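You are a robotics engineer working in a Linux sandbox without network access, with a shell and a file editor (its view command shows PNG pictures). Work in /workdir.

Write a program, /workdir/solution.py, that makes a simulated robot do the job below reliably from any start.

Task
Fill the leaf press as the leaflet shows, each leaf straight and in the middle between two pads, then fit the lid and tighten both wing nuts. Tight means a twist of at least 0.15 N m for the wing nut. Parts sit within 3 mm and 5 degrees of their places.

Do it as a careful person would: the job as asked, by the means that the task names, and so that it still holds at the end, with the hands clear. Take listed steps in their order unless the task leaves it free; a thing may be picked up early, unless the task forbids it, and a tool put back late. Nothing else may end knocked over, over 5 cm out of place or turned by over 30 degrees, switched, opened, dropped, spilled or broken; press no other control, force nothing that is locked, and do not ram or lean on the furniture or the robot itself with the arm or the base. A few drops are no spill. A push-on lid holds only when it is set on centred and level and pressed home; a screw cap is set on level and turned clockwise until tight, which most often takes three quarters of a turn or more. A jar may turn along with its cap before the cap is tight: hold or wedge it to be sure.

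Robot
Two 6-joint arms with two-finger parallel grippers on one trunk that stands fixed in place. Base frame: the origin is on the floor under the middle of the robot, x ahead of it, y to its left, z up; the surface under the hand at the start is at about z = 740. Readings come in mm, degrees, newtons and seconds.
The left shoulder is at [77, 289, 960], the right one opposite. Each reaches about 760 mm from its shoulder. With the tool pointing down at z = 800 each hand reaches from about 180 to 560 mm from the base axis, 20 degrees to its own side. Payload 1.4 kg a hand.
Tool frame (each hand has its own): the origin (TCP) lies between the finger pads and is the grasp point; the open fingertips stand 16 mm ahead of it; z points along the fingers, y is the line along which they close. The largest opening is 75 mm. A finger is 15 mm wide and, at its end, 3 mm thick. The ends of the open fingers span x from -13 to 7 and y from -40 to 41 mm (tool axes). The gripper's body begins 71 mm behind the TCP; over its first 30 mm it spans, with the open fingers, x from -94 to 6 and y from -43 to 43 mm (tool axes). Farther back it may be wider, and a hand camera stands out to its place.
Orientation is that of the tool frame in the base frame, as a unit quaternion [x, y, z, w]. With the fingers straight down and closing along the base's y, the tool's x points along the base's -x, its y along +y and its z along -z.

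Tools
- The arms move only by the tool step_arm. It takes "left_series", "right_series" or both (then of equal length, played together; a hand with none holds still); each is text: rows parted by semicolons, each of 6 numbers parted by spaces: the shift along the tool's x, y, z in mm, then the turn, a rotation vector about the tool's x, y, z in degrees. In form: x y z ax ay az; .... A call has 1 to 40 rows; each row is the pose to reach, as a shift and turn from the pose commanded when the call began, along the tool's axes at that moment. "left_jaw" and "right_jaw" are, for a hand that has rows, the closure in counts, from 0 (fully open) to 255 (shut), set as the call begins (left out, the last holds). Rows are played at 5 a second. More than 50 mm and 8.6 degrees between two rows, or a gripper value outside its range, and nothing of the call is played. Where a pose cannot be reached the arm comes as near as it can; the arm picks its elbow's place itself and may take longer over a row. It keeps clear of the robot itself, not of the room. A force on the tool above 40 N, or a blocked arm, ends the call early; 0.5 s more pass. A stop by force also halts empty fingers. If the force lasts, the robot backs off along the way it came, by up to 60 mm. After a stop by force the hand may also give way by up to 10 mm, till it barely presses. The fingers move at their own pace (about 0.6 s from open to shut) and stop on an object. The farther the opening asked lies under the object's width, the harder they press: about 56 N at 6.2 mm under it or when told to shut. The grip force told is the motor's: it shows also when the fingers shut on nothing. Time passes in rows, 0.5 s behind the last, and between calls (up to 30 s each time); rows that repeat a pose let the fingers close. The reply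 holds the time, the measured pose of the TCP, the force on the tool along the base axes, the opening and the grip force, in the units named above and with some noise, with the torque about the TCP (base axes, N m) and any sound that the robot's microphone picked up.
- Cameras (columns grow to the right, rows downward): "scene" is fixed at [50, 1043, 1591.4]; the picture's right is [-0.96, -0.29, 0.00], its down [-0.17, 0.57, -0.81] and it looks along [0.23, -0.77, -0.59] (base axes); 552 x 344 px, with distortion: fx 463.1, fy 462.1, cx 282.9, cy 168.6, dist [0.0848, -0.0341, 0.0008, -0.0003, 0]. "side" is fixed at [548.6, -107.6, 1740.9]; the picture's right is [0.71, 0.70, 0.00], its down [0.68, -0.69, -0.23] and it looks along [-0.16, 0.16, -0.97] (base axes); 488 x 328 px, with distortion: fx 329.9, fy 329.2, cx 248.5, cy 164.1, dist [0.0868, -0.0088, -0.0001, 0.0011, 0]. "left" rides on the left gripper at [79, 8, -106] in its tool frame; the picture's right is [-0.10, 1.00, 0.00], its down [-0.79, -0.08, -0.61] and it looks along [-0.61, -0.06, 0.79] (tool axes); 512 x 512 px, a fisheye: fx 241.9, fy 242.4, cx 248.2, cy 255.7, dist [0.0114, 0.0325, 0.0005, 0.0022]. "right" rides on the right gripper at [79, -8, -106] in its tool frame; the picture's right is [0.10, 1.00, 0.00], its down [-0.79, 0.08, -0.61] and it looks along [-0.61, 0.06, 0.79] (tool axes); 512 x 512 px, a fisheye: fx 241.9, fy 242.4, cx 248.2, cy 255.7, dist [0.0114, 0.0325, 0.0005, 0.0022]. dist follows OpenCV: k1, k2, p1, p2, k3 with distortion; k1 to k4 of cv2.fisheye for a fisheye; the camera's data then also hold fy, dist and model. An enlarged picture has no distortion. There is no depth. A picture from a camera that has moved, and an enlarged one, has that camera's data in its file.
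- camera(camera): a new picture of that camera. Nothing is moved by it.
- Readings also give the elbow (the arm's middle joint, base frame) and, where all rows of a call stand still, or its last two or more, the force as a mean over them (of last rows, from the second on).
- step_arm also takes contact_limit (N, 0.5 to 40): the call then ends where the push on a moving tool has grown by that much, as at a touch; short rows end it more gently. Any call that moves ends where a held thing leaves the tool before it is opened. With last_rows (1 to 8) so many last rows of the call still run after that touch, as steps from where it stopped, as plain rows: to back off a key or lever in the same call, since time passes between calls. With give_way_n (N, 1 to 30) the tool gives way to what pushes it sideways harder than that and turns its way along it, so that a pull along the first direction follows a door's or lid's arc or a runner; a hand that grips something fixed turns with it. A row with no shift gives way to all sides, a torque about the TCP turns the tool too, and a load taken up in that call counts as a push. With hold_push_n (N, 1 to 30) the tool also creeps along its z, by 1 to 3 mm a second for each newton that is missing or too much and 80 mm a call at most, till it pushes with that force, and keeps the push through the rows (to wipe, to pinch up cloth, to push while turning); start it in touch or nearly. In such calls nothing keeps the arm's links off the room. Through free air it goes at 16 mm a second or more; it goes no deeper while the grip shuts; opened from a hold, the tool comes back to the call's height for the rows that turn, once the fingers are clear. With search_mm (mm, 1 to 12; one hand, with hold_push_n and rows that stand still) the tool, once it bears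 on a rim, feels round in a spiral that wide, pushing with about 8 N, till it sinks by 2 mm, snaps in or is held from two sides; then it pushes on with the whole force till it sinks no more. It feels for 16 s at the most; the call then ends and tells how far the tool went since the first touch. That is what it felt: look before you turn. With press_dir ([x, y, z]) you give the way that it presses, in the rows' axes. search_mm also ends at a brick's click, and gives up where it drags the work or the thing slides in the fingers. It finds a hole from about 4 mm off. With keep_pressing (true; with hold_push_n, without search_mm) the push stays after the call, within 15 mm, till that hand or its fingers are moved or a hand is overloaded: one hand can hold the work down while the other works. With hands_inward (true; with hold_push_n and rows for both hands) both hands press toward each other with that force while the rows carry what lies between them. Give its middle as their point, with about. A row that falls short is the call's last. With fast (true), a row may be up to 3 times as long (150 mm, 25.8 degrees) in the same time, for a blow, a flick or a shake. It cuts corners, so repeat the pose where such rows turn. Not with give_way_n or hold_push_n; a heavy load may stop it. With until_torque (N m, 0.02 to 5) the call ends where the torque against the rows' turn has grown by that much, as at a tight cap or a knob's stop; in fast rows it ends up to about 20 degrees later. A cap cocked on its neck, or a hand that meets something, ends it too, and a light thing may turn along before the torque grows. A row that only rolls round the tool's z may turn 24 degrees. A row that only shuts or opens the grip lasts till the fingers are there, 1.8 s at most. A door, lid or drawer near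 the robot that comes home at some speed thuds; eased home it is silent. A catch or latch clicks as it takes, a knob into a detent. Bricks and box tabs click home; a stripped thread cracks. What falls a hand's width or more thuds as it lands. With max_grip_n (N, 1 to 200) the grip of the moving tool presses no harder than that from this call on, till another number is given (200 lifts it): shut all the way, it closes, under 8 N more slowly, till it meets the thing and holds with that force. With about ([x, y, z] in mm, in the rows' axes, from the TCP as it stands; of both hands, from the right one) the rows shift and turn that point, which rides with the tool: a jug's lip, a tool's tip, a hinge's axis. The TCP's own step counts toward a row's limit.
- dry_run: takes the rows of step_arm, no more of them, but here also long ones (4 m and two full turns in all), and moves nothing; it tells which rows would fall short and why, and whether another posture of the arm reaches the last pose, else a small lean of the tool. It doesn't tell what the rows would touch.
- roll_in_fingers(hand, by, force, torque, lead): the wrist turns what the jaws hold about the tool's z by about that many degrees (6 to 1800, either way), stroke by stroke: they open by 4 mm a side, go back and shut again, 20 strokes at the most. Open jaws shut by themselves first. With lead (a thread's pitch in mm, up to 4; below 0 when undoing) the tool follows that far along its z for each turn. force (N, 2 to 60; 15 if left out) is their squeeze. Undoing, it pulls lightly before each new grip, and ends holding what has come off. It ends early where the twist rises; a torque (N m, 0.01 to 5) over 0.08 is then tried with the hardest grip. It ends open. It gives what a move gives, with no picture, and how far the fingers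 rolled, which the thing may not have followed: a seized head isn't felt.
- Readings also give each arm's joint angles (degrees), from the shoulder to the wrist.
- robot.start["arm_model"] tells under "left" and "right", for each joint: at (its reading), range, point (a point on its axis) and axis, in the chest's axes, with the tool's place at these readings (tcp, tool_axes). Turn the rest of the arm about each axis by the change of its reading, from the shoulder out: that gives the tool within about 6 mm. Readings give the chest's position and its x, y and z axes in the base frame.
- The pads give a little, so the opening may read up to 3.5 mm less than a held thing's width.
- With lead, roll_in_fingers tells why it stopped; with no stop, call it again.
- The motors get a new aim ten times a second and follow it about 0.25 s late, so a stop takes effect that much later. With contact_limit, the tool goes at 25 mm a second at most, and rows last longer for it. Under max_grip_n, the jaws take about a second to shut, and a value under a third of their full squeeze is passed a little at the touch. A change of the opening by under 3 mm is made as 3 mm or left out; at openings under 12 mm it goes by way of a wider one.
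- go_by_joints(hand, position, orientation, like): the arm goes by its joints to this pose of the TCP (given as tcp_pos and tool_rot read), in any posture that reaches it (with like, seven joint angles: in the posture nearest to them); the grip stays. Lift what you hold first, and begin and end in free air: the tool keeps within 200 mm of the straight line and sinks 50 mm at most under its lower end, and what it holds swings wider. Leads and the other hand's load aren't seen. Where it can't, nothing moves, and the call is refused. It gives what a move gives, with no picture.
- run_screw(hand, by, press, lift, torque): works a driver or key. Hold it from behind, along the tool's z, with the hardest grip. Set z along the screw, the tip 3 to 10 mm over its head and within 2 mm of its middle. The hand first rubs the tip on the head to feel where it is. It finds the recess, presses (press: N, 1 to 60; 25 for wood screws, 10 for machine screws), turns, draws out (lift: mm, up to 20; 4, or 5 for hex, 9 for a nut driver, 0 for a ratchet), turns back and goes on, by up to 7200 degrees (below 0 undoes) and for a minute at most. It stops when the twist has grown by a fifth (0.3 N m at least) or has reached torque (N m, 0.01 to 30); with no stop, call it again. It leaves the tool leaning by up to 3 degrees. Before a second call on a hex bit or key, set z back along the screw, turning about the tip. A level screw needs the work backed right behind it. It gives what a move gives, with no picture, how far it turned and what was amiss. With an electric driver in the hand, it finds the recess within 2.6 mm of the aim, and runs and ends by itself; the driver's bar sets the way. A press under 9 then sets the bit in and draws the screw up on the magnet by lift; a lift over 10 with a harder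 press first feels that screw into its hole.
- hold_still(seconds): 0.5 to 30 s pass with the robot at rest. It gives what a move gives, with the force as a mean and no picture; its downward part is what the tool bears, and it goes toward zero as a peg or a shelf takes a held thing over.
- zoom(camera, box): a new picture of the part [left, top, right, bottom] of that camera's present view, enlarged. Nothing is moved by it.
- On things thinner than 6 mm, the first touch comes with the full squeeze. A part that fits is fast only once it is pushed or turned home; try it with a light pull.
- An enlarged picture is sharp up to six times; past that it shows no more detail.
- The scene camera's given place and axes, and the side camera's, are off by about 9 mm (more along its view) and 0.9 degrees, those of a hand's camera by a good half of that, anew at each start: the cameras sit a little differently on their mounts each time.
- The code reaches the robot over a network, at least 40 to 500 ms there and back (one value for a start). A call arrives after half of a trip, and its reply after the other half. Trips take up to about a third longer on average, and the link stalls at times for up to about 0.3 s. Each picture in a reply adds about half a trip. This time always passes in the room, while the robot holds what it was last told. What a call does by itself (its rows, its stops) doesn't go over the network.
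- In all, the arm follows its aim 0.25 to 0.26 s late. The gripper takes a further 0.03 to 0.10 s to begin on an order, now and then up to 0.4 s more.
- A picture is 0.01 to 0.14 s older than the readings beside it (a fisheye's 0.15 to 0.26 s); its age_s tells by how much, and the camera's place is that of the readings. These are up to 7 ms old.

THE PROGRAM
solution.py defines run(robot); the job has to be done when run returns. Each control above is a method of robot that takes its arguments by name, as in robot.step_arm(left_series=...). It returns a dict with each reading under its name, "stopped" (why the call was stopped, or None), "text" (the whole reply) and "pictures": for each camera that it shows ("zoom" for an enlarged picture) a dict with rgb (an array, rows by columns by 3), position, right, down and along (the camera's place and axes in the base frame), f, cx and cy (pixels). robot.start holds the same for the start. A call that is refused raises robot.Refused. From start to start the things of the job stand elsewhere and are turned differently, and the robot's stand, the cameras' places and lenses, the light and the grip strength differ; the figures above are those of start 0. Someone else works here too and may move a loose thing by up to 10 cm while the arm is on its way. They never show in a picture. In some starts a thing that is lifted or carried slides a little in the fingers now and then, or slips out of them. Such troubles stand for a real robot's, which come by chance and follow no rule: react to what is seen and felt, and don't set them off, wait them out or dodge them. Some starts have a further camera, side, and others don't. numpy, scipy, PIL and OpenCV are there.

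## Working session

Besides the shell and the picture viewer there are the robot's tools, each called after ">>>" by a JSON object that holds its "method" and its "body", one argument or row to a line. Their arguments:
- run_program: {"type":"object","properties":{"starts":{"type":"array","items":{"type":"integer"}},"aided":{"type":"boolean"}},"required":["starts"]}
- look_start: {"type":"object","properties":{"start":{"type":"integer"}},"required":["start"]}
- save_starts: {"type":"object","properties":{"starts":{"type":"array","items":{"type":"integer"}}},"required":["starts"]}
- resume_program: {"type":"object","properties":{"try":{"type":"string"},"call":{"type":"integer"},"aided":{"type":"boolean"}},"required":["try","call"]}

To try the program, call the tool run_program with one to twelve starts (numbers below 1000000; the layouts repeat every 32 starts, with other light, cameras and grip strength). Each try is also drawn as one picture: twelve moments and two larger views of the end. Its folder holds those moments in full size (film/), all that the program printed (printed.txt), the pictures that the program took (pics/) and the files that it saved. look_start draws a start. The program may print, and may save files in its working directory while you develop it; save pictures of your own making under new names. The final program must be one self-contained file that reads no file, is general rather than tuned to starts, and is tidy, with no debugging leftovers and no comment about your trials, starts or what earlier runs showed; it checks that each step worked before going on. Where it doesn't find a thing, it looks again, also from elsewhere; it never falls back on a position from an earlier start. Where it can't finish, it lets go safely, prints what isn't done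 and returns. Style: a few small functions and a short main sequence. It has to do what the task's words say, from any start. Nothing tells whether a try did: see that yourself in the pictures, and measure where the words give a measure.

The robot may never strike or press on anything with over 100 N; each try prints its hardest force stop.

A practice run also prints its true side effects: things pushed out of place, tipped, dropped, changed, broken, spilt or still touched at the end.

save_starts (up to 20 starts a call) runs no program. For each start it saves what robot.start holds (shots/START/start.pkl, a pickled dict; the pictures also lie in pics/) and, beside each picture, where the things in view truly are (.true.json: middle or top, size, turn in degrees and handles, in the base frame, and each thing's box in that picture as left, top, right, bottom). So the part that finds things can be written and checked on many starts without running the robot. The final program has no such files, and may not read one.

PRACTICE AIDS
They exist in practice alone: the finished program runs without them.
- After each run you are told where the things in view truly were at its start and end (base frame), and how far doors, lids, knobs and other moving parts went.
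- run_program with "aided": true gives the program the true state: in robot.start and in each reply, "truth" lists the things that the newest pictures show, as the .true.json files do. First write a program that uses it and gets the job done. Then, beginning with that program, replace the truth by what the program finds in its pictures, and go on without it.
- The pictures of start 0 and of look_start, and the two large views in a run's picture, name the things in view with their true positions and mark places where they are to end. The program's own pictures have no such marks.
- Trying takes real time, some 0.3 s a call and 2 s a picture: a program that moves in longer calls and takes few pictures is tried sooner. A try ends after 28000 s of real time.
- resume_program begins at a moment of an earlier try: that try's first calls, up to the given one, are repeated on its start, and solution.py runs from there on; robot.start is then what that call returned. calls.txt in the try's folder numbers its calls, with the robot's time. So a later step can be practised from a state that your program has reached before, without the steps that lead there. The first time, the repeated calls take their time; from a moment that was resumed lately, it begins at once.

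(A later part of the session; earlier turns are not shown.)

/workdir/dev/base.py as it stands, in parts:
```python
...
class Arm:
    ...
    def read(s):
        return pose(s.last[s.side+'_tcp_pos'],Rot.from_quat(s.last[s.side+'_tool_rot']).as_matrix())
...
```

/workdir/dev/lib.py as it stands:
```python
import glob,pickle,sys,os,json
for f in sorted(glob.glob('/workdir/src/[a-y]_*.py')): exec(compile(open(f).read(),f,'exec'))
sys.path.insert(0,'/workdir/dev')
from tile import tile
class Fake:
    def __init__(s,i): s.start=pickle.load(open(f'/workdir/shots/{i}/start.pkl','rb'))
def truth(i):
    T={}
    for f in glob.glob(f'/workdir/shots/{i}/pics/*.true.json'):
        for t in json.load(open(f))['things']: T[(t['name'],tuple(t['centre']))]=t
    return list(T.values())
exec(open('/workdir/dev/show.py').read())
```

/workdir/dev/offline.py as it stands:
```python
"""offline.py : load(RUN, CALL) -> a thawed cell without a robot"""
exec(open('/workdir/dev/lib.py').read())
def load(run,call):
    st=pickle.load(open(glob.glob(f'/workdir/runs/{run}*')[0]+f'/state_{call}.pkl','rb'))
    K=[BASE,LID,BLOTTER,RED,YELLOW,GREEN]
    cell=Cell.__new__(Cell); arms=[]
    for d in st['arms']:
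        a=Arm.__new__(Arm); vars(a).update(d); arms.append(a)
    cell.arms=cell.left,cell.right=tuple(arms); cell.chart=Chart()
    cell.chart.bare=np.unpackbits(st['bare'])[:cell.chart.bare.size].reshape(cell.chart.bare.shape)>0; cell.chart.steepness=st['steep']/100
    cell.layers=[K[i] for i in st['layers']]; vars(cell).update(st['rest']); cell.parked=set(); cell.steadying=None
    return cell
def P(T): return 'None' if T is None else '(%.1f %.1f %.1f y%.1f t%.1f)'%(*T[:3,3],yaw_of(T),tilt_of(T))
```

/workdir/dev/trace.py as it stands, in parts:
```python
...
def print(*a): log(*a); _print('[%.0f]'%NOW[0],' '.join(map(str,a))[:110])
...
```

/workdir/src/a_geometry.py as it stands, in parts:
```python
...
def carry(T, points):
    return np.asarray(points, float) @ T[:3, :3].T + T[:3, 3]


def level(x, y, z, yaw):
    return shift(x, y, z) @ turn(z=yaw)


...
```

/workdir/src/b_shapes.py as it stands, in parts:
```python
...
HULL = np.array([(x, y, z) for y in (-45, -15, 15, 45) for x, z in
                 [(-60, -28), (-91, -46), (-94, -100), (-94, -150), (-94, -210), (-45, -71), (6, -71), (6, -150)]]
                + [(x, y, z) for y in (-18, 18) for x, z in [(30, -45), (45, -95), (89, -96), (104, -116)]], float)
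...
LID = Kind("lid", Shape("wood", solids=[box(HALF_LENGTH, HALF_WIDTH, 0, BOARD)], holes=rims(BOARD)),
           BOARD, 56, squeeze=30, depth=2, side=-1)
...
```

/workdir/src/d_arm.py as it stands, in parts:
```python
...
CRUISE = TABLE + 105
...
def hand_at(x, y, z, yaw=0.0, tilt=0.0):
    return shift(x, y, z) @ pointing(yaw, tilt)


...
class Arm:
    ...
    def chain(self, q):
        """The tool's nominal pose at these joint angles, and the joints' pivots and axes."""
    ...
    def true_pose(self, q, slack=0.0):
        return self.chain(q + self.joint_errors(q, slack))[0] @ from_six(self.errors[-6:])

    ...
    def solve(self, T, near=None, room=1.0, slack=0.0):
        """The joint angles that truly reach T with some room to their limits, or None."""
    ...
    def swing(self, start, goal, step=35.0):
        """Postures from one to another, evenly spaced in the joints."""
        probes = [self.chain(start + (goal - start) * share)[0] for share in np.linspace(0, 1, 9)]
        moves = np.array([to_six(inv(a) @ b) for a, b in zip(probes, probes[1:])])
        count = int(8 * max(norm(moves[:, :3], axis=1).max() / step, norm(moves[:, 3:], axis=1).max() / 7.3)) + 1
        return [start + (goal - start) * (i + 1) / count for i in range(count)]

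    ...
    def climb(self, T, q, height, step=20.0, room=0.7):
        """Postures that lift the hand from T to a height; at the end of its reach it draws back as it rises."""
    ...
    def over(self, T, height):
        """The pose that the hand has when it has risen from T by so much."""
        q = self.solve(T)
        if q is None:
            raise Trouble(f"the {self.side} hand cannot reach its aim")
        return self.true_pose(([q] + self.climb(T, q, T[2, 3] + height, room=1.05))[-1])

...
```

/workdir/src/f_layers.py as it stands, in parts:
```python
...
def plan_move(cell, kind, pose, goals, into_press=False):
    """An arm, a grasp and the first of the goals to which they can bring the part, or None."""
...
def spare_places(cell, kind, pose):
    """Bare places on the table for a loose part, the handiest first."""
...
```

View /workdir/runs/027_start24/film.png

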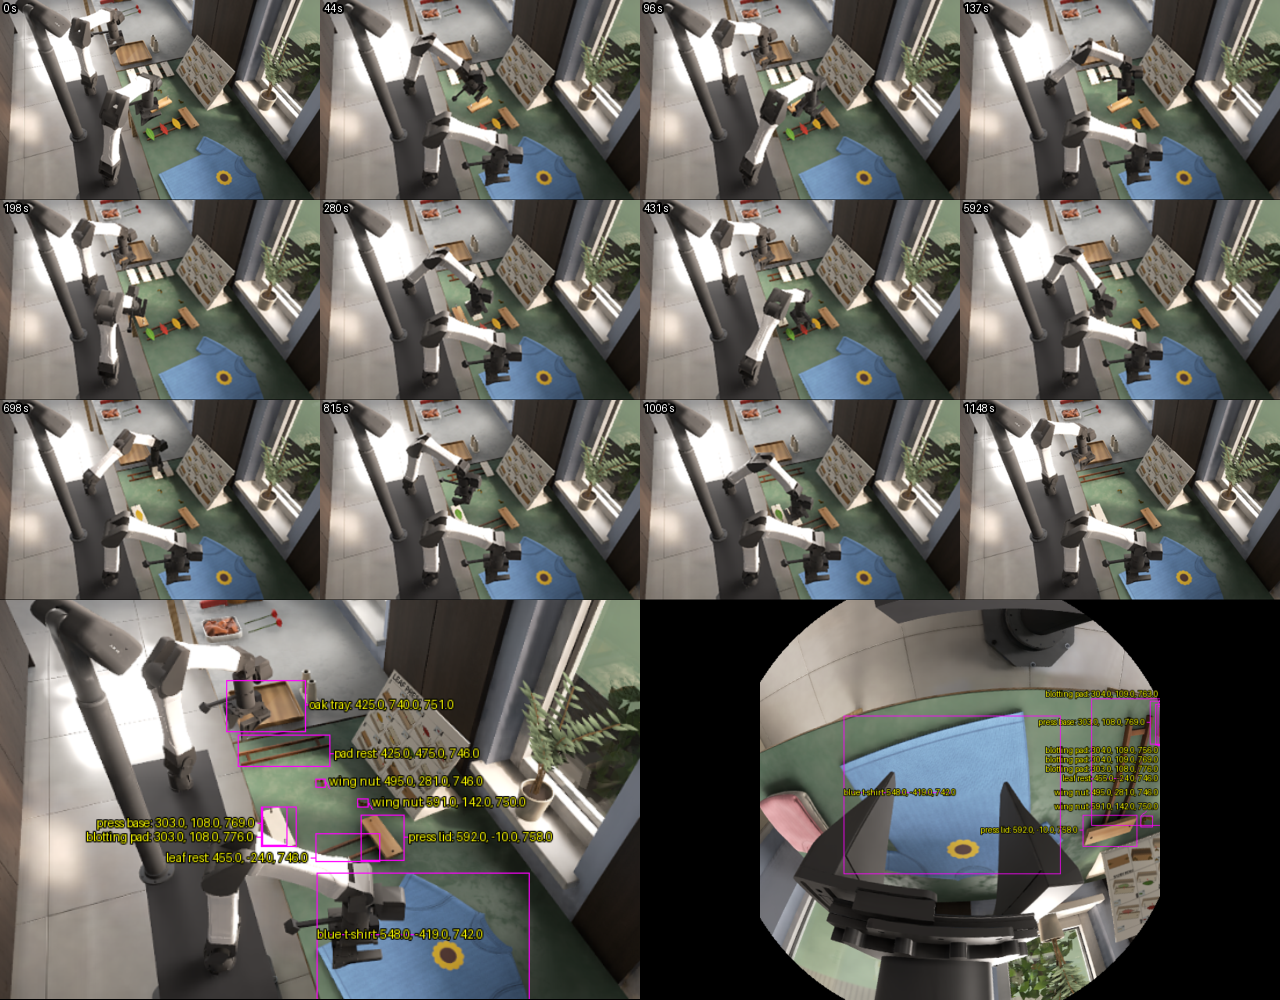

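```bash
cd /workdir && cat > /tmp/t.py <<'EOF'
exec(open('/workdir/dev/offline.py').read())
np.set_printoptions(suppress=True,linewidth=190,precision=1)
c=load('027_start24',494); a=c.left
pose=level(585.1,-26.8,750.8,95.6)
arm,grasp,goal=plan_move(c,LID,pose,spare_places(c,LID,pose))
print(arm.side,arm.limits, P(goal))
T=pose@grasp; q=arm.solve(T); print('grasp q',q, 'goal q',arm.solve(goal@grasp))
T=arm.over(T,50); q=arm.solve(T); print('over',q,T[:3,3])
for name,G,h in (('park',hand_at(290,400,930,15),CRUISE),('put',goal@grasp,(goal@grasp)[2,3]+75)):
    rise=arm.climb(T,q,h); g=arm.solve(G); drop=arm.climb(G,g,h)
    print(name,len(rise),len(drop))
    for i,p in enumerate(arm.swing((rise or [q])[-1],(drop or [g])[-1])+drop[-2::-1]):
        X=arm.true_pose(p); H=carry(X,HULL); print(i+1,p,X[:3,3],'hull low',H[H[:,2].argmin()],'elbow',arm.chain(p)[1][2])
EOF
python3 /tmp/t.py; sed -n '496,535p' runs/027_start24/calls.txt | tr '\n' ';'; ls runs/027_start24/film
```

```text
left [[-148.  -88.    2.  -88.    2. -118.]
 [ 173.  118.  175.   88.  178.  118.]] (450.0 -150.0 740.0 y180.0 t0.0)
grasp q [ 20.3  78.1  36.5  42.4  48.5 -47.2] goal q [ 55.1  67.4  61.4  24.8 129.2  49.8]
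over [ 20.3  74.6  32.   50.4  48.5 -47.2] [583.9 -15.  813.8]
park 2 0
1 [ 17.6  71.3  28.4  59.   51.  -44.7] [589.3  18.7 853.1] hull low [581.8 150.5 856.7] elbow [ 317.5  218.4 1044.5]
2 [ 14.9  67.2  33.5  59.6  53.4 -42.1] [591.2  52.6 861.2] hull low [571.3 182.9 870.6] elbow [ 314.7  232.3 1062.2]
3 [ 12.2  63.2  38.7  60.2  55.8 -39.6] [589.6  86.5 869.2] hull low [587.7 141.8 882.9] elbow [ 309.8  246.  1079.2]
4 [  9.5  59.1  43.8  60.8  58.2 -37. ] [584.6 120.1 877. ] hull low [578.1 174.4 892.9] elbow [ 303.1  259.2 1095.7]
5 [  6.8  55.   48.9  61.4  60.7 -34.5] [576.3 152.9 884.6] hull low [565.3 205.8 902.7] elbow [ 294.6  271.9 1111.5]
6 [  4.2  50.9  54.1  62.   63.1 -31.9] [564.9 184.7 891.8] hull low [549.6 235.7 912.3] elbow [ 284.4  283.8 1126.5]
7 [  1.5  46.8  59.2  62.6  65.5 -29.4] [550.3 215.2 898.7] hull low [531.2 263.8 921.5] elbow [ 272.5  294.6 1140.7]
8 [ -1.2  42.7  64.3  63.3  67.9 -26.8] [533.  244.1 905. ] hull low [510.3 289.9 930.3] elbow [ 259.2  304.3 1153.9]
9 [ -3.9  38.6  69.5  63.9  70.4 -24.3] [513.  271.1 910.8] hull low [487.2 313.7 938.5] elbow [ 244.5  312.6 1166.2]
10 [ -6.6  34.6  74.6  64.5  72.8 -21.7] [490.6 296.1 916. ] hull low [462.1 335.2 946.1] elbow [ 228.7  319.5 1177.4]
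11 [ -9.3  30.5  79.7  65.1  75.2 -19.2] [466.1 318.8 920.4] hull low [435.3 354.1 953. ] elbow [ 211.9  324.9 1187.5]
12 [-12.   26.4  84.9  65.7  77.6 -16.7] [439.7 339.1 924.2] hull low [502.5 376.2 957.2] elbow [ 194.4  328.5 1196.5]
13 [-14.7  22.3  90.   66.3  80.1 -14.1] [411.7 356.7 927.1] hull low [472.1 398.8 958.6] elbow [ 176.3  330.4 1204.2]
14 [-17.3  18.2  95.2  66.9  82.5 -11.6] [382.4 371.7 929.2] hull low [439.9 418.5 959.4] elbow [ 157.9  330.6 1210.8]
15 [-20.   14.1 100.3  67.5  84.9  -9. ] [352.2 383.9 930.4] hull low [406.3 435.2 959.6] elbow [ 139.4  329.  1216. ]
16 [-22.7  10.  105.4  68.1  87.3  -6.5] [321.3 393.4 930.7] hull low [371.7 448.7 959.2] elbow [ 121.   325.5 1219.9]
17 [-25.4   6.  110.6  68.7  89.8  -3.9] [290. 400. 930.] hull low [359.6 372.1 958. ] elbow [ 102.9  320.4 1222.5]
put 1 4
1 [ 22.8  73.4  31.1  52.2  54.3 -40.3] [573.9 -25.9 821.7] hull low [567.6 106.  828.8] elbow [ 311.8  194.4 1035.3]
2 [ 25.3  72.4  33.2  50.9  60.1 -33.4] [563.6 -36.4 816.6] hull low [567.2  18.6 830.8] elbow [ 305.7  184.2 1039.8]
3 [ 27.7  71.4  35.3  49.7  65.8 -26.4] [553.1 -46.8 812.5] hull low [551.7   7.5 829.8] elbow [ 299.2  174.3 1044.4]
4 [ 30.2  70.3  37.4  48.4  71.6 -19.5] [542.5 -57.  809.5] hull low [535.9  -4.  829.5] elbow [ 292.1  164.8 1048.9]
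5 [ 32.7  69.3  39.4  47.1  77.4 -12.6] [531.9 -67.  807.4] hull low [519.8 -15.9 829.6] elbow [ 284.6  155.8 1053.4]
6 [35.2 68.3 41.5 45.8 83.1 -5.6] [521.2 -77.  806.2] hull low [503.6 -28.3 830. ] elbow [ 276.7  147.2 1057.9]
7 [37.7 67.2 43.6 44.5 88.9  1.3] [510.6 -86.9 805.8] hull low [462.9 -67.4 830.2] elbow [ 268.5  139.  1062.3]
8 [40.2 66.2 45.7 43.3 94.6  8.2] [500.  -96.6 806.2] hull low [449.9 -82.9 829.8] elbow [ 259.8  131.3 1066.7]
9 [ 42.7  65.1  47.7  42.  100.4  15.2] [ 489.5 -106.2  807.5] hull low [437.5 -98.3 829.4] elbow [ 250.8  124.1 1071. ]
10 [ 45.2  64.1  49.8  40.7 106.2  22.1] [ 479.1 -115.6  809.6] hull low [ 425.7 -113.3  829.3] elbow [ 241.6  117.5 1075.3]
11 [ 47.7  63.1  51.9  39.4 111.9  29. ] [ 468.9 -124.7  812.6] hull low [ 414.6 -127.9  829.7] elbow [ 232.   111.3 1079.6]
12 [ 50.1  62.   54.   38.1 117.7  35.9] [ 458.6 -133.5  816.6] hull low [ 404.1 -142.   830.7] elbow [ 222.3  105.8 1083.9]
13 [ 52.6  61.   56.1  36.9 123.5  42.9] [ 448.4 -142.   821.7] hull low [ 316.6 -147.9  828.6] elbow [ 212.3  100.7 1088.1]
14 [ 55.1  60.   58.1  35.6 129.2  49.8] [ 438.1 -150.   828. ] hull low [ 307.2 -132.   826.1] elbow [ 202.2   96.2 1092.2]
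15 [ 55.1  61.1  59.4  33.1 129.2  49.8] [ 438.1 -150.   813. ] hull low [ 307.2 -132.   811.1] elbow [ 203.7   94.  1087.4]
16 [ 55.1  63.   60.5  30.1 129.2  49.8] [ 438.1 -150.   793. ] hull low [ 307.2 -132.   791.1] elbow [ 206.    90.8 1080. ]
17 [ 55.1  65.1  61.2  27.3 129.2  49.8] [ 438.1 -150.   773. ] hull low [ 307.2 -132.   771.1] elbow [ 208.4   87.3 1071.3]
496 1052.7 s step_arm;497 1053.1 s camera;498 1054.5 s zoom;499 1061.2 s step_arm;500 1066.3 s step_arm;501 1066.8 s zoom;502 1068.5 s step_arm;503 1070.8 s step_arm;504 1076.0 s step_arm;505 1077.5 s step_arm;506 1079.9 s step_arm;507 1081.6 s step_arm;508 1085.2 s step_arm;509 1085.5 s camera;510 1086.8 s zoom;511 1093.8 s step_arm;512 1098.8 s step_arm;513 1099.2 s zoom;514 1103.0 s step_arm;515 1105.8 s step_arm;516 1107.8 s step_arm;517 1108.2 s zoom;518 1110.3 s step_arm;519 1115.0 s step_arm;520 1116.2 s step_arm;521 1120.4 s step_arm;522 1121.8 s step_arm;523 1124.0 s step_arm;524 1125.5 s step_arm;525 1127.7 s step_arm;526 1129.3 s step_arm;527 1131.6 s step_arm;528 1132.8 s step_arm;529 1134.3 s step_arm;530 1136.7 s step_arm;531 1141.9 s step_arm;532 1143.4 s step_arm;533 1145.8 s step_arm;534 1147.5 s step_arm;00_0s.png
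01_44s.png
02_96s.png
03_137s.png
04_198s.png
05_280s.png
06_431s.png
07_592s.png
08_698s.png
09_815s.png
10_1006s.png
11_1148s.png
```

```bash
cd /workdir && ls && wc -l src/*.py && cat dev/mk.sh && cat src/a_geometry.py
```

```text
dev
pics
runs
shots
solution.py
src
start0
view
  103 src/a_geometry.py
  147 src/b_shapes.py
  347 src/c_vision.py
  385 src/d_arm.py
  201 src/e_cell.py
  337 src/f_layers.py
  383 src/g_nuts.py
   30 src/z_main.py
 1933 total
#!/bin/bash
cd /workdir; cat src/[a-y]_*.py "$@" > solution.py; python3 -m py_compile solution.py && rm -rf __pycache__
"""Fills a leaf press with pads and leaves, fits the lid and tightens both wing nuts.

Lengths are in mm and angles in degrees unless a name says otherwise. Poses are 4 x 4 matrices.
The arms' readings are only roughly true, so every grasp and every placing is measured with the
hand's camera, by fitting the known outline of the part to an enlarged picture.
"""
from contextlib import suppress
from itertools import islice, product

import cv2
import numpy as np
from numpy.linalg import inv, norm
from scipy.spatial.transform import Rotation

TABLE = 740.0
UP = np.array([0.0, 0.0, 1.0])


class Trouble(Exception):
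    """A step did not work out."""


# ---------------------------------------------------------------- geometry

def shift(x=0.0, y=0.0, z=0.0):
    T = np.eye(4)
    T[:3, 3] = x, y, z
    return T


def turn(x=0.0, y=0.0, z=0.0):
    """A turn given as a rotation vector."""
    T = np.eye(4)
    T[:3, :3] = cv2.Rodrigues(np.radians([x, y, z]))[0]
    return T


def from_six(v):
    return shift(*v[:3]) @ turn(*v[3:])


def to_six(T):
    return np.r_[T[:3, 3], np.degrees(cv2.Rodrigues(T[:3, :3])[0][:, 0])]


def frame(origin, axes):
    T = shift(*origin)
    T[:3, :3] = Rotation.from_matrix(np.array(axes).T).as_matrix()
    return T


def carry(T, points):
    return np.asarray(points, float) @ T[:3, :3].T + T[:3, 3]


def level(x, y, z, yaw):
    return shift(x, y, z) @ turn(z=yaw)


def yaw_of(T):
    return np.degrees(np.arctan2(T[1, 0], T[0, 0]))


def tilt_of(T):
    return np.degrees(np.arccos(np.clip(T[2, 2], -1, 1)))


def flattened(T, pivot=np.zeros(3), height=None):
    """The level pose that leaves a point of the part where T has it, or puts it at the given height."""
    x, y, z = carry(T, pivot)
    return level(x, y, z if height is None else height, yaw_of(T)) @ shift(*-pivot)


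def wrap(angle, period=360):
    return (angle + period / 2) % period - period / 2


def apart(A, B):
    """Level distance between two poses."""
    return norm(A[:2, 3] - B[:2, 3])


def between(A, B, share):
    v = to_six(inv(A) @ B)
    return A @ from_six(v * share)


def box(x, y, low, high):
    return np.array([[i * x, j * y, z] for i in (-1, 1) for j in (-1, 1) for z in (low, high)], float)


def circle(x, radius, z, count=20):
    a = np.linspace(0, 2 * np.pi, count, endpoint=False)
    return np.c_[x + radius * np.cos(a), radius * np.sin(a), np.full(count, z)]


def cylinder(x, radius, low, high):
    return np.r_[circle(x, radius, low), circle(x, radius, high)]


def rectangle(x, y, z):
    return np.array([[x, y, z], [-x, y, z], [-x, -y, z], [x, -y, z]], float)
```

```bash
cd /workdir && cat src/d_arm.py
```

```text
# ---------------------------------------------------------------- arms

JOINTS = [0, 1, 3, 4, 5, 6]
OPEN = 75.0
DOWN = np.diag([-1.0, 1.0, -1.0, 1.0])
CRUISE = TABLE + 105
PLAY = 0.15
"""Half the backlash of the first joint."""
ERROR_SPREAD = np.r_[1.5, 2, 2, 3, 3, 4, np.tile([1.5, 1, 1, 1, 1, 0.3], 2), 1, 1, 1, 0.05, 1, 1, 1, 0.6, 0.6, 0.3]
"""How large an arm's errors may be: each joint's offset, slope and bend, three sags, backlash, the hand's pose."""
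MARGINS = np.array([3.0, 3.0, 14.0, 3.0, 3.0, 3.0])
GIVE = np.array([0.14, 0.33, 0.29, 0.23, 0.2, 0.16])
"""How far each joint trails its command through friction."""


def pointing(yaw=0.0, tilt=0.0, lean=0.0):
    """A hand that points down, tilted about its closing line and leaning across it."""
    return turn(z=yaw) @ turn(x=lean) @ turn(y=-tilt) @ DOWN


def hand_at(x, y, z, yaw=0.0, tilt=0.0):
    return shift(x, y, z) @ pointing(yaw, tilt)


def tips_at(x, y, z, yaw=0.0, tilt=0.0):
    """A hand whose fingertips are over x, y and reach down to z."""
    return hand_at(x, y, z + 5.75 * abs(np.sin(np.radians(tilt))), yaw, tilt) @ shift(z=-TIP)


class Arm:
    """One arm. All poses that go in and out are true ones, as far as its calibration knows."""

    def __init__(self, robot, side):
        self.robot, self.side, self.sign = robot, side, 1 if side == "left" else -1
        start, model = robot.start, robot.start["arm_model"][side]
        chest = frame(start["chest position"], start["chest axes"])
        self.rest = np.array(model["at"])[JOINTS]
        self.limits = np.array(model["range"])[JOINTS].T
        self.pivots = carry(chest, np.array(model["point"])[JOINTS])
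        axes = np.array(model["axis"])[JOINTS] @ chest[:3, :3].T
        self.axes = axes / norm(axes, axis=1)[:, None]
        self.rest_pose = chest @ frame(model["tcp"], model["tool_axes"])
        self.errors = np.zeros(len(ERROR_SPREAD))
        self.holding, self.source, self.slack, self.q = [], None, 0.0, self.rest
        self.note(start)
        self.aim, self.way = self.q, np.zeros(6)
        self.lens = start["pictures"][side]
        camera = frame(self.lens["position"], [self.lens[key] for key in ("right", "down", "along")])
        self.mount = inv(self.chain(self.q)[0]) @ camera

    # ------------------------------------------------------------ kinematics

    def chain(self, q):
        """The tool's nominal pose at these joint angles, and the joints' pivots and axes."""
        T, pivots, axes = np.eye(4), [], []
        for pivot, axis, angle in zip(self.pivots, self.axes, q - self.rest):
            pivots.append(T[:3, :3] @ pivot + T[:3, 3])
            axes.append(T[:3, :3] @ axis)
            step = turn(*(axis * angle))
            step[:3, 3] = pivot - step[:3, :3] @ pivot
            T = T @ step
        return T @ self.rest_pose, np.array(pivots), np.array(axes)

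    def error_terms(self, q, slack):
        """How much each entry of the error vector adds to each joint angle."""
        T, pivots, axes = self.chain(q)
        lever = (np.cross(carry(T, PALM.mean(0)) - pivots, -UP) * axes).sum(1) / 300
        away = np.radians(q - [30, 45, 75, 55, 90, 0])
        sag, play = np.diag(lever)[:, 1:4], np.eye(6)[:, :1] * slack / PLAY
        return np.c_[np.eye(6), np.diag(np.sin(away)), np.diag(1 - np.cos(away)), sag, play]

    def joint_errors(self, q, slack):
        return self.error_terms(q, slack) @ self.errors[:-6] + np.eye(6)[0] * slack

    def true_pose(self, q, slack=0.0):
        return self.chain(q + self.joint_errors(q, slack))[0] @ from_six(self.errors[-6:])

    def nominal_joints(self, T, q, limits=(-360, 360)):
        """Joint angles near q that bring the nominal tool to T, and how far it then misses."""
        last = np.inf
        for _ in range(25):
            now, pivots, axes = self.chain(q)
            miss = np.r_[T[:3, 3] - now[:3, 3], 3 * now[:3, :3] @ to_six(inv(now) @ T)[3:]]
            if norm(miss) < 0.02 or abs(last - norm(miss)) < 0.05:
                break
            last = norm(miss)
            slope = np.c_[np.radians(np.cross(axes, now[:3, 3] - pivots)), 3 * axes].T
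            step = np.linalg.solve(slope.T @ slope + 0.01 * np.eye(6), slope.T @ miss)
            q = np.clip(q + step * min(1, 40 / abs(step).max()), *limits)
        return q, norm(miss)

    def solve(self, T, near=None, room=1.0, slack=0.0):
        """The joint angles that truly reach T with some room to their limits, or None."""
        limits = self.limits + room * np.array([MARGINS, -MARGINS])
        T = T @ inv(from_six(self.errors[-6:]))
        q = self.first_guess(T) if near is None else near
        for _ in range(2):
            errors = self.joint_errors(q, slack)
            q, miss = self.nominal_joints(T, q + errors, limits + errors)
            q = q - errors
            if miss > 0.5:
                return None
        return q

    def first_guess(self, T):
        """A posture that faces T and has the wrist rolled about right."""
        facing = carry(self.rest_pose, PALM.mean(0))
        swing = wrap(self.bearing(carry(T, PALM.mean(0))) - self.bearing(facing))
        q = np.r_[self.rest[0] + swing * self.axes[0, 2], 45, 80, 45, 90, self.rest[5]]
        now, _, axes = self.chain(q)
        roll = wrap(np.degrees(np.arctan2(T[1, 1], T[0, 1]) - np.arctan2(now[1, 1], now[0, 1])))
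        q[5] = wrap(q[5] + roll * np.sign(axes[5, 2]))
        return q

    def bearing(self, point):
        """The direction in which a point lies from the arm's foot."""
        return np.degrees(np.arctan2(*(point[:2] - self.pivots[0, :2])[::-1]))

    def distance(self, point):
        return norm(point[:2] - self.pivots[0, :2])

    # ------------------------------------------------------------ moving

    def note(self, reply, path=()):
        """Takes this arm's readings from a reply."""
        side = self.side
        reading = shift(*reply[side + "_tcp_pos"])
        reading[:3, :3] = Rotation.from_quat(reply[side + "_tool_rot"]).as_matrix()
        q = self.nominal_joints(reading, np.array(reply[side + "_joint angles"])[JOINTS])[0]
        for step in np.diff([self.q[0], *(posture[0] for posture in path if abs(posture[0] - q[0]) > 0.6), q[0]]):
            self.slack = np.clip(self.slack - step, -PLAY, PLAY)
        self.q, self.reply = q, reply
        self.width = reply[side + "_gripper_width"]
        self.force = np.array(reply[side + "_ft_force"])
        self.moment = np.array(reply[side + "_moment"])

    @property
    def pose(self):
        return self.true_pose(self.q, self.slack)

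    def rows(self, postures):
        """Rows for step_arm that lead each joint by as much as it trails."""
        origin, anchor, row, rows = inv(self.chain(self.aim + GIVE * self.way)[0]), self.aim, np.zeros(6), []
        for q in postures:
            moves = abs(q - anchor) > 0.06
            self.way, anchor = np.where(moves, np.sign(q - anchor), self.way), np.where(moves, q, anchor)
            before, row = row, to_six(origin @ self.chain(q + GIVE * self.way)[0])
            if norm(row[3:] - before[3:]) > 180:
                row[3:] *= 1 - 360 / norm(row[3:])
            rows.append(" ".join(f"{x:.2f}" for x in row))
        self.aim = postures[-1]
        return ";".join(rows)

    def play(self, postures, width=None, **options):
        """Runs through these joint postures, five a second. Returns why it stopped, or None."""
        if width is not None and not self.holding:
            options[self.side + "_jaw"] = int(round(255 * (1 - np.clip(width / OPEN, 0, 1))))
        for first in range(0, len(postures), 40):
            path = postures[first:first + 40]
            try:
                self.note(self.robot.step_arm(**{self.side + "_series": self.rows(path)}, **options), path)
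            except self.robot.Refused as refusal:
                self.aim = self.q
                raise Trouble(f"a move was refused: {refusal}") from refusal
            off = to_six(inv(self.chain(self.aim)[0]) @ self.chain(self.q)[0])
            if self.reply["stopped"] or norm(off[:3]) > 25 or norm(off[3:]) > 10:
                self.aim = self.q
                return self.reply["stopped"] or "the arm fell short"
        return None

    def swing(self, start, goal, step=35.0):
        """Postures from one to another, evenly spaced in the joints."""
        probes = [self.chain(start + (goal - start) * share)[0] for share in np.linspace(0, 1, 9)]
        moves = np.array([to_six(inv(a) @ b) for a, b in zip(probes, probes[1:])])
        count = int(8 * max(norm(moves[:, :3], axis=1).max() / step, norm(moves[:, 3:], axis=1).max() / 7.3)) + 1
        return [start + (goal - start) * (i + 1) / count for i in range(count)]

    def line(self, start, T, step=12.0):
        """Postures along a straight line to T, or None where some of it is out of reach."""
        q, begin = start, self.true_pose(start, self.slack)
        move = to_six(inv(begin) @ T)
        count = int(max(norm(move[:3]) / step, norm(move[3:]) / 7)) + 1
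        postures = []
        for i in range(count):
            q = self.solve(between(begin, T, (i + 1) / count), q, room=0.4, slack=self.slack)
            if q is None:
                return None
            postures.append(q)
        return postures

    def slide(self, T, step=12.0, width=None, **options):
        """Moves along a straight line from where the hand is. Returns why it stopped, or None."""
        self.aim = self.q
        postures = self.line(self.q, T, step)
        if postures is None:
            raise Trouble(f"the {self.side} hand cannot reach its aim")
        return self.play(postures + postures[-1:], width, **options)

    def settle(self, T, within=0.8, tries=5):
        """Comes down to T in free air, again and again from the same side, until the hand is there."""
        goal = self.solve(T, self.q, room=0.4, slack=-PLAY)
        above = None if goal is None else self.solve(shift(z=5) @ T, goal, room=0.1, slack=-PLAY)
        if above is None:
            raise Trouble(f"the {self.side} hand cannot reach its aim")
        run_up = np.r_[-0.45, (np.sign(above - goal) * np.maximum(abs(above - goal), 0.45))[1:]]
        approach = [goal + run_up * share for share in (1, 0.7, 0.45, 0.27, 0.14, 0.05, 0, 0)]
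        for attempt in range(tries):
            self.aim = self.q if attempt == 0 else (self.aim + self.q) / 2
            if self.play(self.swing(self.q, approach[0], step=12) + approach):
                raise Trouble(f"the {self.side} arm was stopped: {self.reply['stopped']}")
            self.slack = -PLAY
            if norm(to_six(inv(T) @ self.pose) * [1, 1, 0.6, 0.4, 0.4, 1]) < within:
                break

    def travel(self, T, width=None, height=CRUISE):
        """Goes to T by way of a height at which it clears everything on the table."""
        goal = self.solve(T)
        if goal is None:
            raise Trouble(f"the {self.side} hand cannot reach its aim")
        self.aim = self.q
        rise, drop = self.climb(self.pose, self.q, height), self.climb(T, goal, height)
        stopped = self.play(rise) if rise else None
        across = self.swing(self.aim, (drop or [goal])[-1])
        stopped = stopped or self.play(across + drop[-2::-1] + [goal, goal], width)
        if stopped:
            raise Trouble(f"the {self.side} arm was stopped on its way: {stopped}")

    def climb(self, T, q, height, step=20.0, room=0.7):
        """Postures that lift the hand from T to a height; at the end of its reach it draws back as it rises."""
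        postures = []
        inward = self.pivots[0, :2] - T[:2, 3]
        while T[2, 3] < height - 1:
            rise = min(step, height - T[2, 3])
            for back in (0, 0.25, 0.5, 1):
                raised = shift(*(back * rise * inward / norm(inward)), rise) @ T
                higher = self.solve(raised, q, room)
                if higher is not None:
                    break
            else:
                break
            T, q = raised, higher
            postures.append(q)
        return postures

    def rise(self, height):
        """Lifts the hand by so much, as straight as its reach allows."""
        self.aim = self.q
        postures = self.climb(self.pose, self.q, self.pose[2, 3] + height, step=8.0)
        if postures and self.play(postures):
            raise Trouble(f"the {self.side} arm was stopped as it rose: {self.reply['stopped']}")

    def over(self, T, height):
        """The pose that the hand has when it has risen from T by so much."""
        q = self.solve(T)
        if q is None:
            raise Trouble(f"the {self.side} hand cannot reach its aim")
        return self.true_pose(([q] + self.climb(T, q, T[2, 3] + height, room=1.05))[-1])

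    def reaches(self, *poses):
        q = None
        for T in poses:
            q = self.solve(T, q, room=1.25)
            if q is None:
                return False
        return True

    def can_grasp(self, T, spare=7):
        """Whether the hand reaches T with a little to spare, as a closer look may show the thing farther out."""
        return self.reaches(T, shift(*level(0, 0, 0, self.bearing(T[:3, 3]))[:2, 0] * spare, 10) @ T)

    def grip(self, force):
        """Shuts the fingers and waits until they hold."""
        self.play([self.aim] * (4 if force > 8 else 14), 0, max_grip_n=force)

    def take(self, force, load):
        """Grips a thing, given as points in the tool frame, and notes where it came from."""
        self.grip(force)
        self.holding, self.source = [load], self.pose

    def release(self, width=OPEN):
        self.holding, self.source = [], None
        self.play([self.aim] * 3, width)

    # ------------------------------------------------------------ the hand's camera

    def blockers(self):
        """What hides the table from a camera: the hand and what it holds."""
        pieces = [finger_solid(self.width, -1), finger_solid(self.width, 1), PALM, *self.holding]
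        return [carry(self.pose, piece) for piece in pieces]

    def face(self, point, distance, yaw=0.0, tilt=0.0):
        """Points the open hand at a place from a distance, as nearly turned and tilted as asked as it can."""
        tilts = sorted(np.r_[tilt, np.arange(-24, 50, 8)], key=lambda other: abs(other - tilt - 1))
        for farther, share, tilt in product((0, 40), (1, 0.5, 0), tilts):
            T = hand_at(*point, self.bearing(point) + yaw * share, tilt) @ shift(z=-distance - farther)
            if self.reaches(T):
                return self.travel(T, OPEN)
        raise Trouble(f"the {self.side} hand cannot get near enough to look")

    def look(self):
        picture = self.robot.camera(camera=self.side)["pictures"][self.side]
        return View(picture, self.pose @ self.mount, self.blockers())

    def look_closely(self, points, margin=10.0, blockers=()):
        """An enlarged picture that shows these points."""
        wide = View(self.lens, self.pose @ self.mount)
        uv = wide.pixels(points)
        room = margin / wide.mm_per_pixel(points)[:, None]
        low, high = np.maximum((uv - room).min(0), 30), np.minimum((uv + room).max(0), wide.size - 30)
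        middle, half = (low + high) / 2, np.maximum((high - low) / 2, 42)
        corners = np.clip(np.r_[middle - half, middle + half], 0, wide.size.min())
        picture = self.robot.zoom(camera=self.side, box=[int(x) for x in corners])["pictures"]["zoom"]
        return View(picture, self.pose @ self.mount, [*self.blockers(), *blockers])

    def find_fingers(self):
        """Where the fingers show up, against where they should."""
        shape = Shape("finger", loops=[finger_outline(self.width, sign) for sign in (-1, 1)])
        view = View(self.look_closely(carry(self.pose, shape.points), margin=14).lens, self.mount)
        guesses = [shift(x, y) for x in (0, -6, 6) for y in (0, -8, 8)]
        return best_fit(view, shape, guesses, [8, 8, 8, 0.3, 0.3, 0.3], enough=1)

    def measure_load(self, shape, guess, spread=(8, 3, 5, 4, 10, 4), view=None):
        """The pose of the held part in the hand, from a new picture unless one is given."""
        T = self.pose @ guess
        view = view or self.look_closely(carry(T, shape.points), margin=14)
        view = View(view.lens, self.pose @ self.mount, self.blockers()[:3])
        guesses = [T @ shift(x, 0, z) @ turn(y=pitch) for pitch, z, x in product((0, -8, 8), (0, -5), (0, -7, 7))]
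        fits = best_fit(view, shape, [T], spread, reach=1.2), best_fit(view, shape, guesses, spread, reach=5)
        found = max(fits, key=lambda found: found.score + 0.4 * found.share("hole"))
        if found.score < 0.7:
            raise Trouble(f"the {self.side} hand does not hold the part as it should")
        held = inv(self.pose) @ found.pose
        self.holding = [carry(held, shape.points)]
        return held


class Calibration:
    """Works out both arms' errors from all sightings of parts that lie level at a known height."""

    NOISE = np.diag([0.3, 0.3, 0.5, 0.3, 0.25, 0.1]) ** 2

    def __init__(self, arms):
        self.arms, self.marks, self.sightings = arms, [], []

    def new_mark(self, pose):
        self.marks.append(pose)
        return len(self.marks) - 1

    def add(self, arm, mark, found):
        """Takes in one sighting of a mark and returns the level pose that it gives."""
        weight = np.linalg.cholesky(inv(4 * inv(found.firmness + 1e-3 * np.eye(6)) + self.NOISE)).T
        seen = inv(arm.pose) @ found.pose
        self.sightings.append((arm, arm.q, arm.slack, mark, seen, weight))
        for _ in range(3):
            self.improve()
        off = to_six(inv(self.marks[mark]) @ arm.pose @ seen)
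        free = [0, 1, 2, 5]
        x, y, z, yaw = np.linalg.lstsq(np.r_[weight[:, free], [[0, 0, 1, 0]]], np.r_[weight @ off, 0], rcond=None)[0]
        return self.marks[mark] @ level(x, y, z, yaw)

    def improve(self):
        """One step of robust least squares over the errors and the marks' places."""
        count = len(ERROR_SPREAD)
        stiffness = np.r_[np.tile(ERROR_SPREAD ** -2, 2), np.full(3 * len(self.marks), 1e-4)]
        normal = np.diag(stiffness)
        pull = -stiffness * np.r_[self.arms[0].errors, self.arms[1].errors, np.zeros(3 * len(self.marks))]
        for arm, q, slack, mark, seen, weight in self.sightings:
            hand, pivots, axes = arm.chain(q + arm.joint_errors(q, slack))
            part, back = hand @ from_six(arm.errors[-6:]) @ seen, self.marks[mark][:3, :3].T
            pivots, axes = np.r_[pivots, [hand[:3, 3]] * 3], np.r_[axes, hand[:3, :3].T]
            turns = np.r_[back @ np.radians(np.cross(axes, part[:3, 3] - pivots)).T, back @ axes.T]
            shifts = np.r_[back @ hand[:3, :3], np.zeros((3, 3))]
            slope = np.zeros((6, len(pull)))
            first = self.arms.index(arm) * count
            slope[:, first:first + count] = np.c_[turns[:, :6] @ arm.error_terms(q, slack), shifts, turns[:, 6:]]
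            slope[[0, 1, 5], 2 * count + 3 * mark + np.arange(3)] = -1
            slope, misfit = weight @ slope, weight @ to_six(inv(self.marks[mark]) @ part)
            trust = 1 / np.sqrt(1 + misfit @ misfit / 25)
            normal += trust * slope.T @ slope
            pull -= trust * slope.T @ misfit
        step = np.linalg.solve(normal, pull)
        for arm, change in zip(self.arms, step[:2 * count].reshape(2, -1)):
            arm.errors = arm.errors + change
        self.marks = [T @ level(x, y, 0, yaw) for T, (x, y, yaw) in zip(self.marks, step[2 * count:].reshape(-1, 3))]
```

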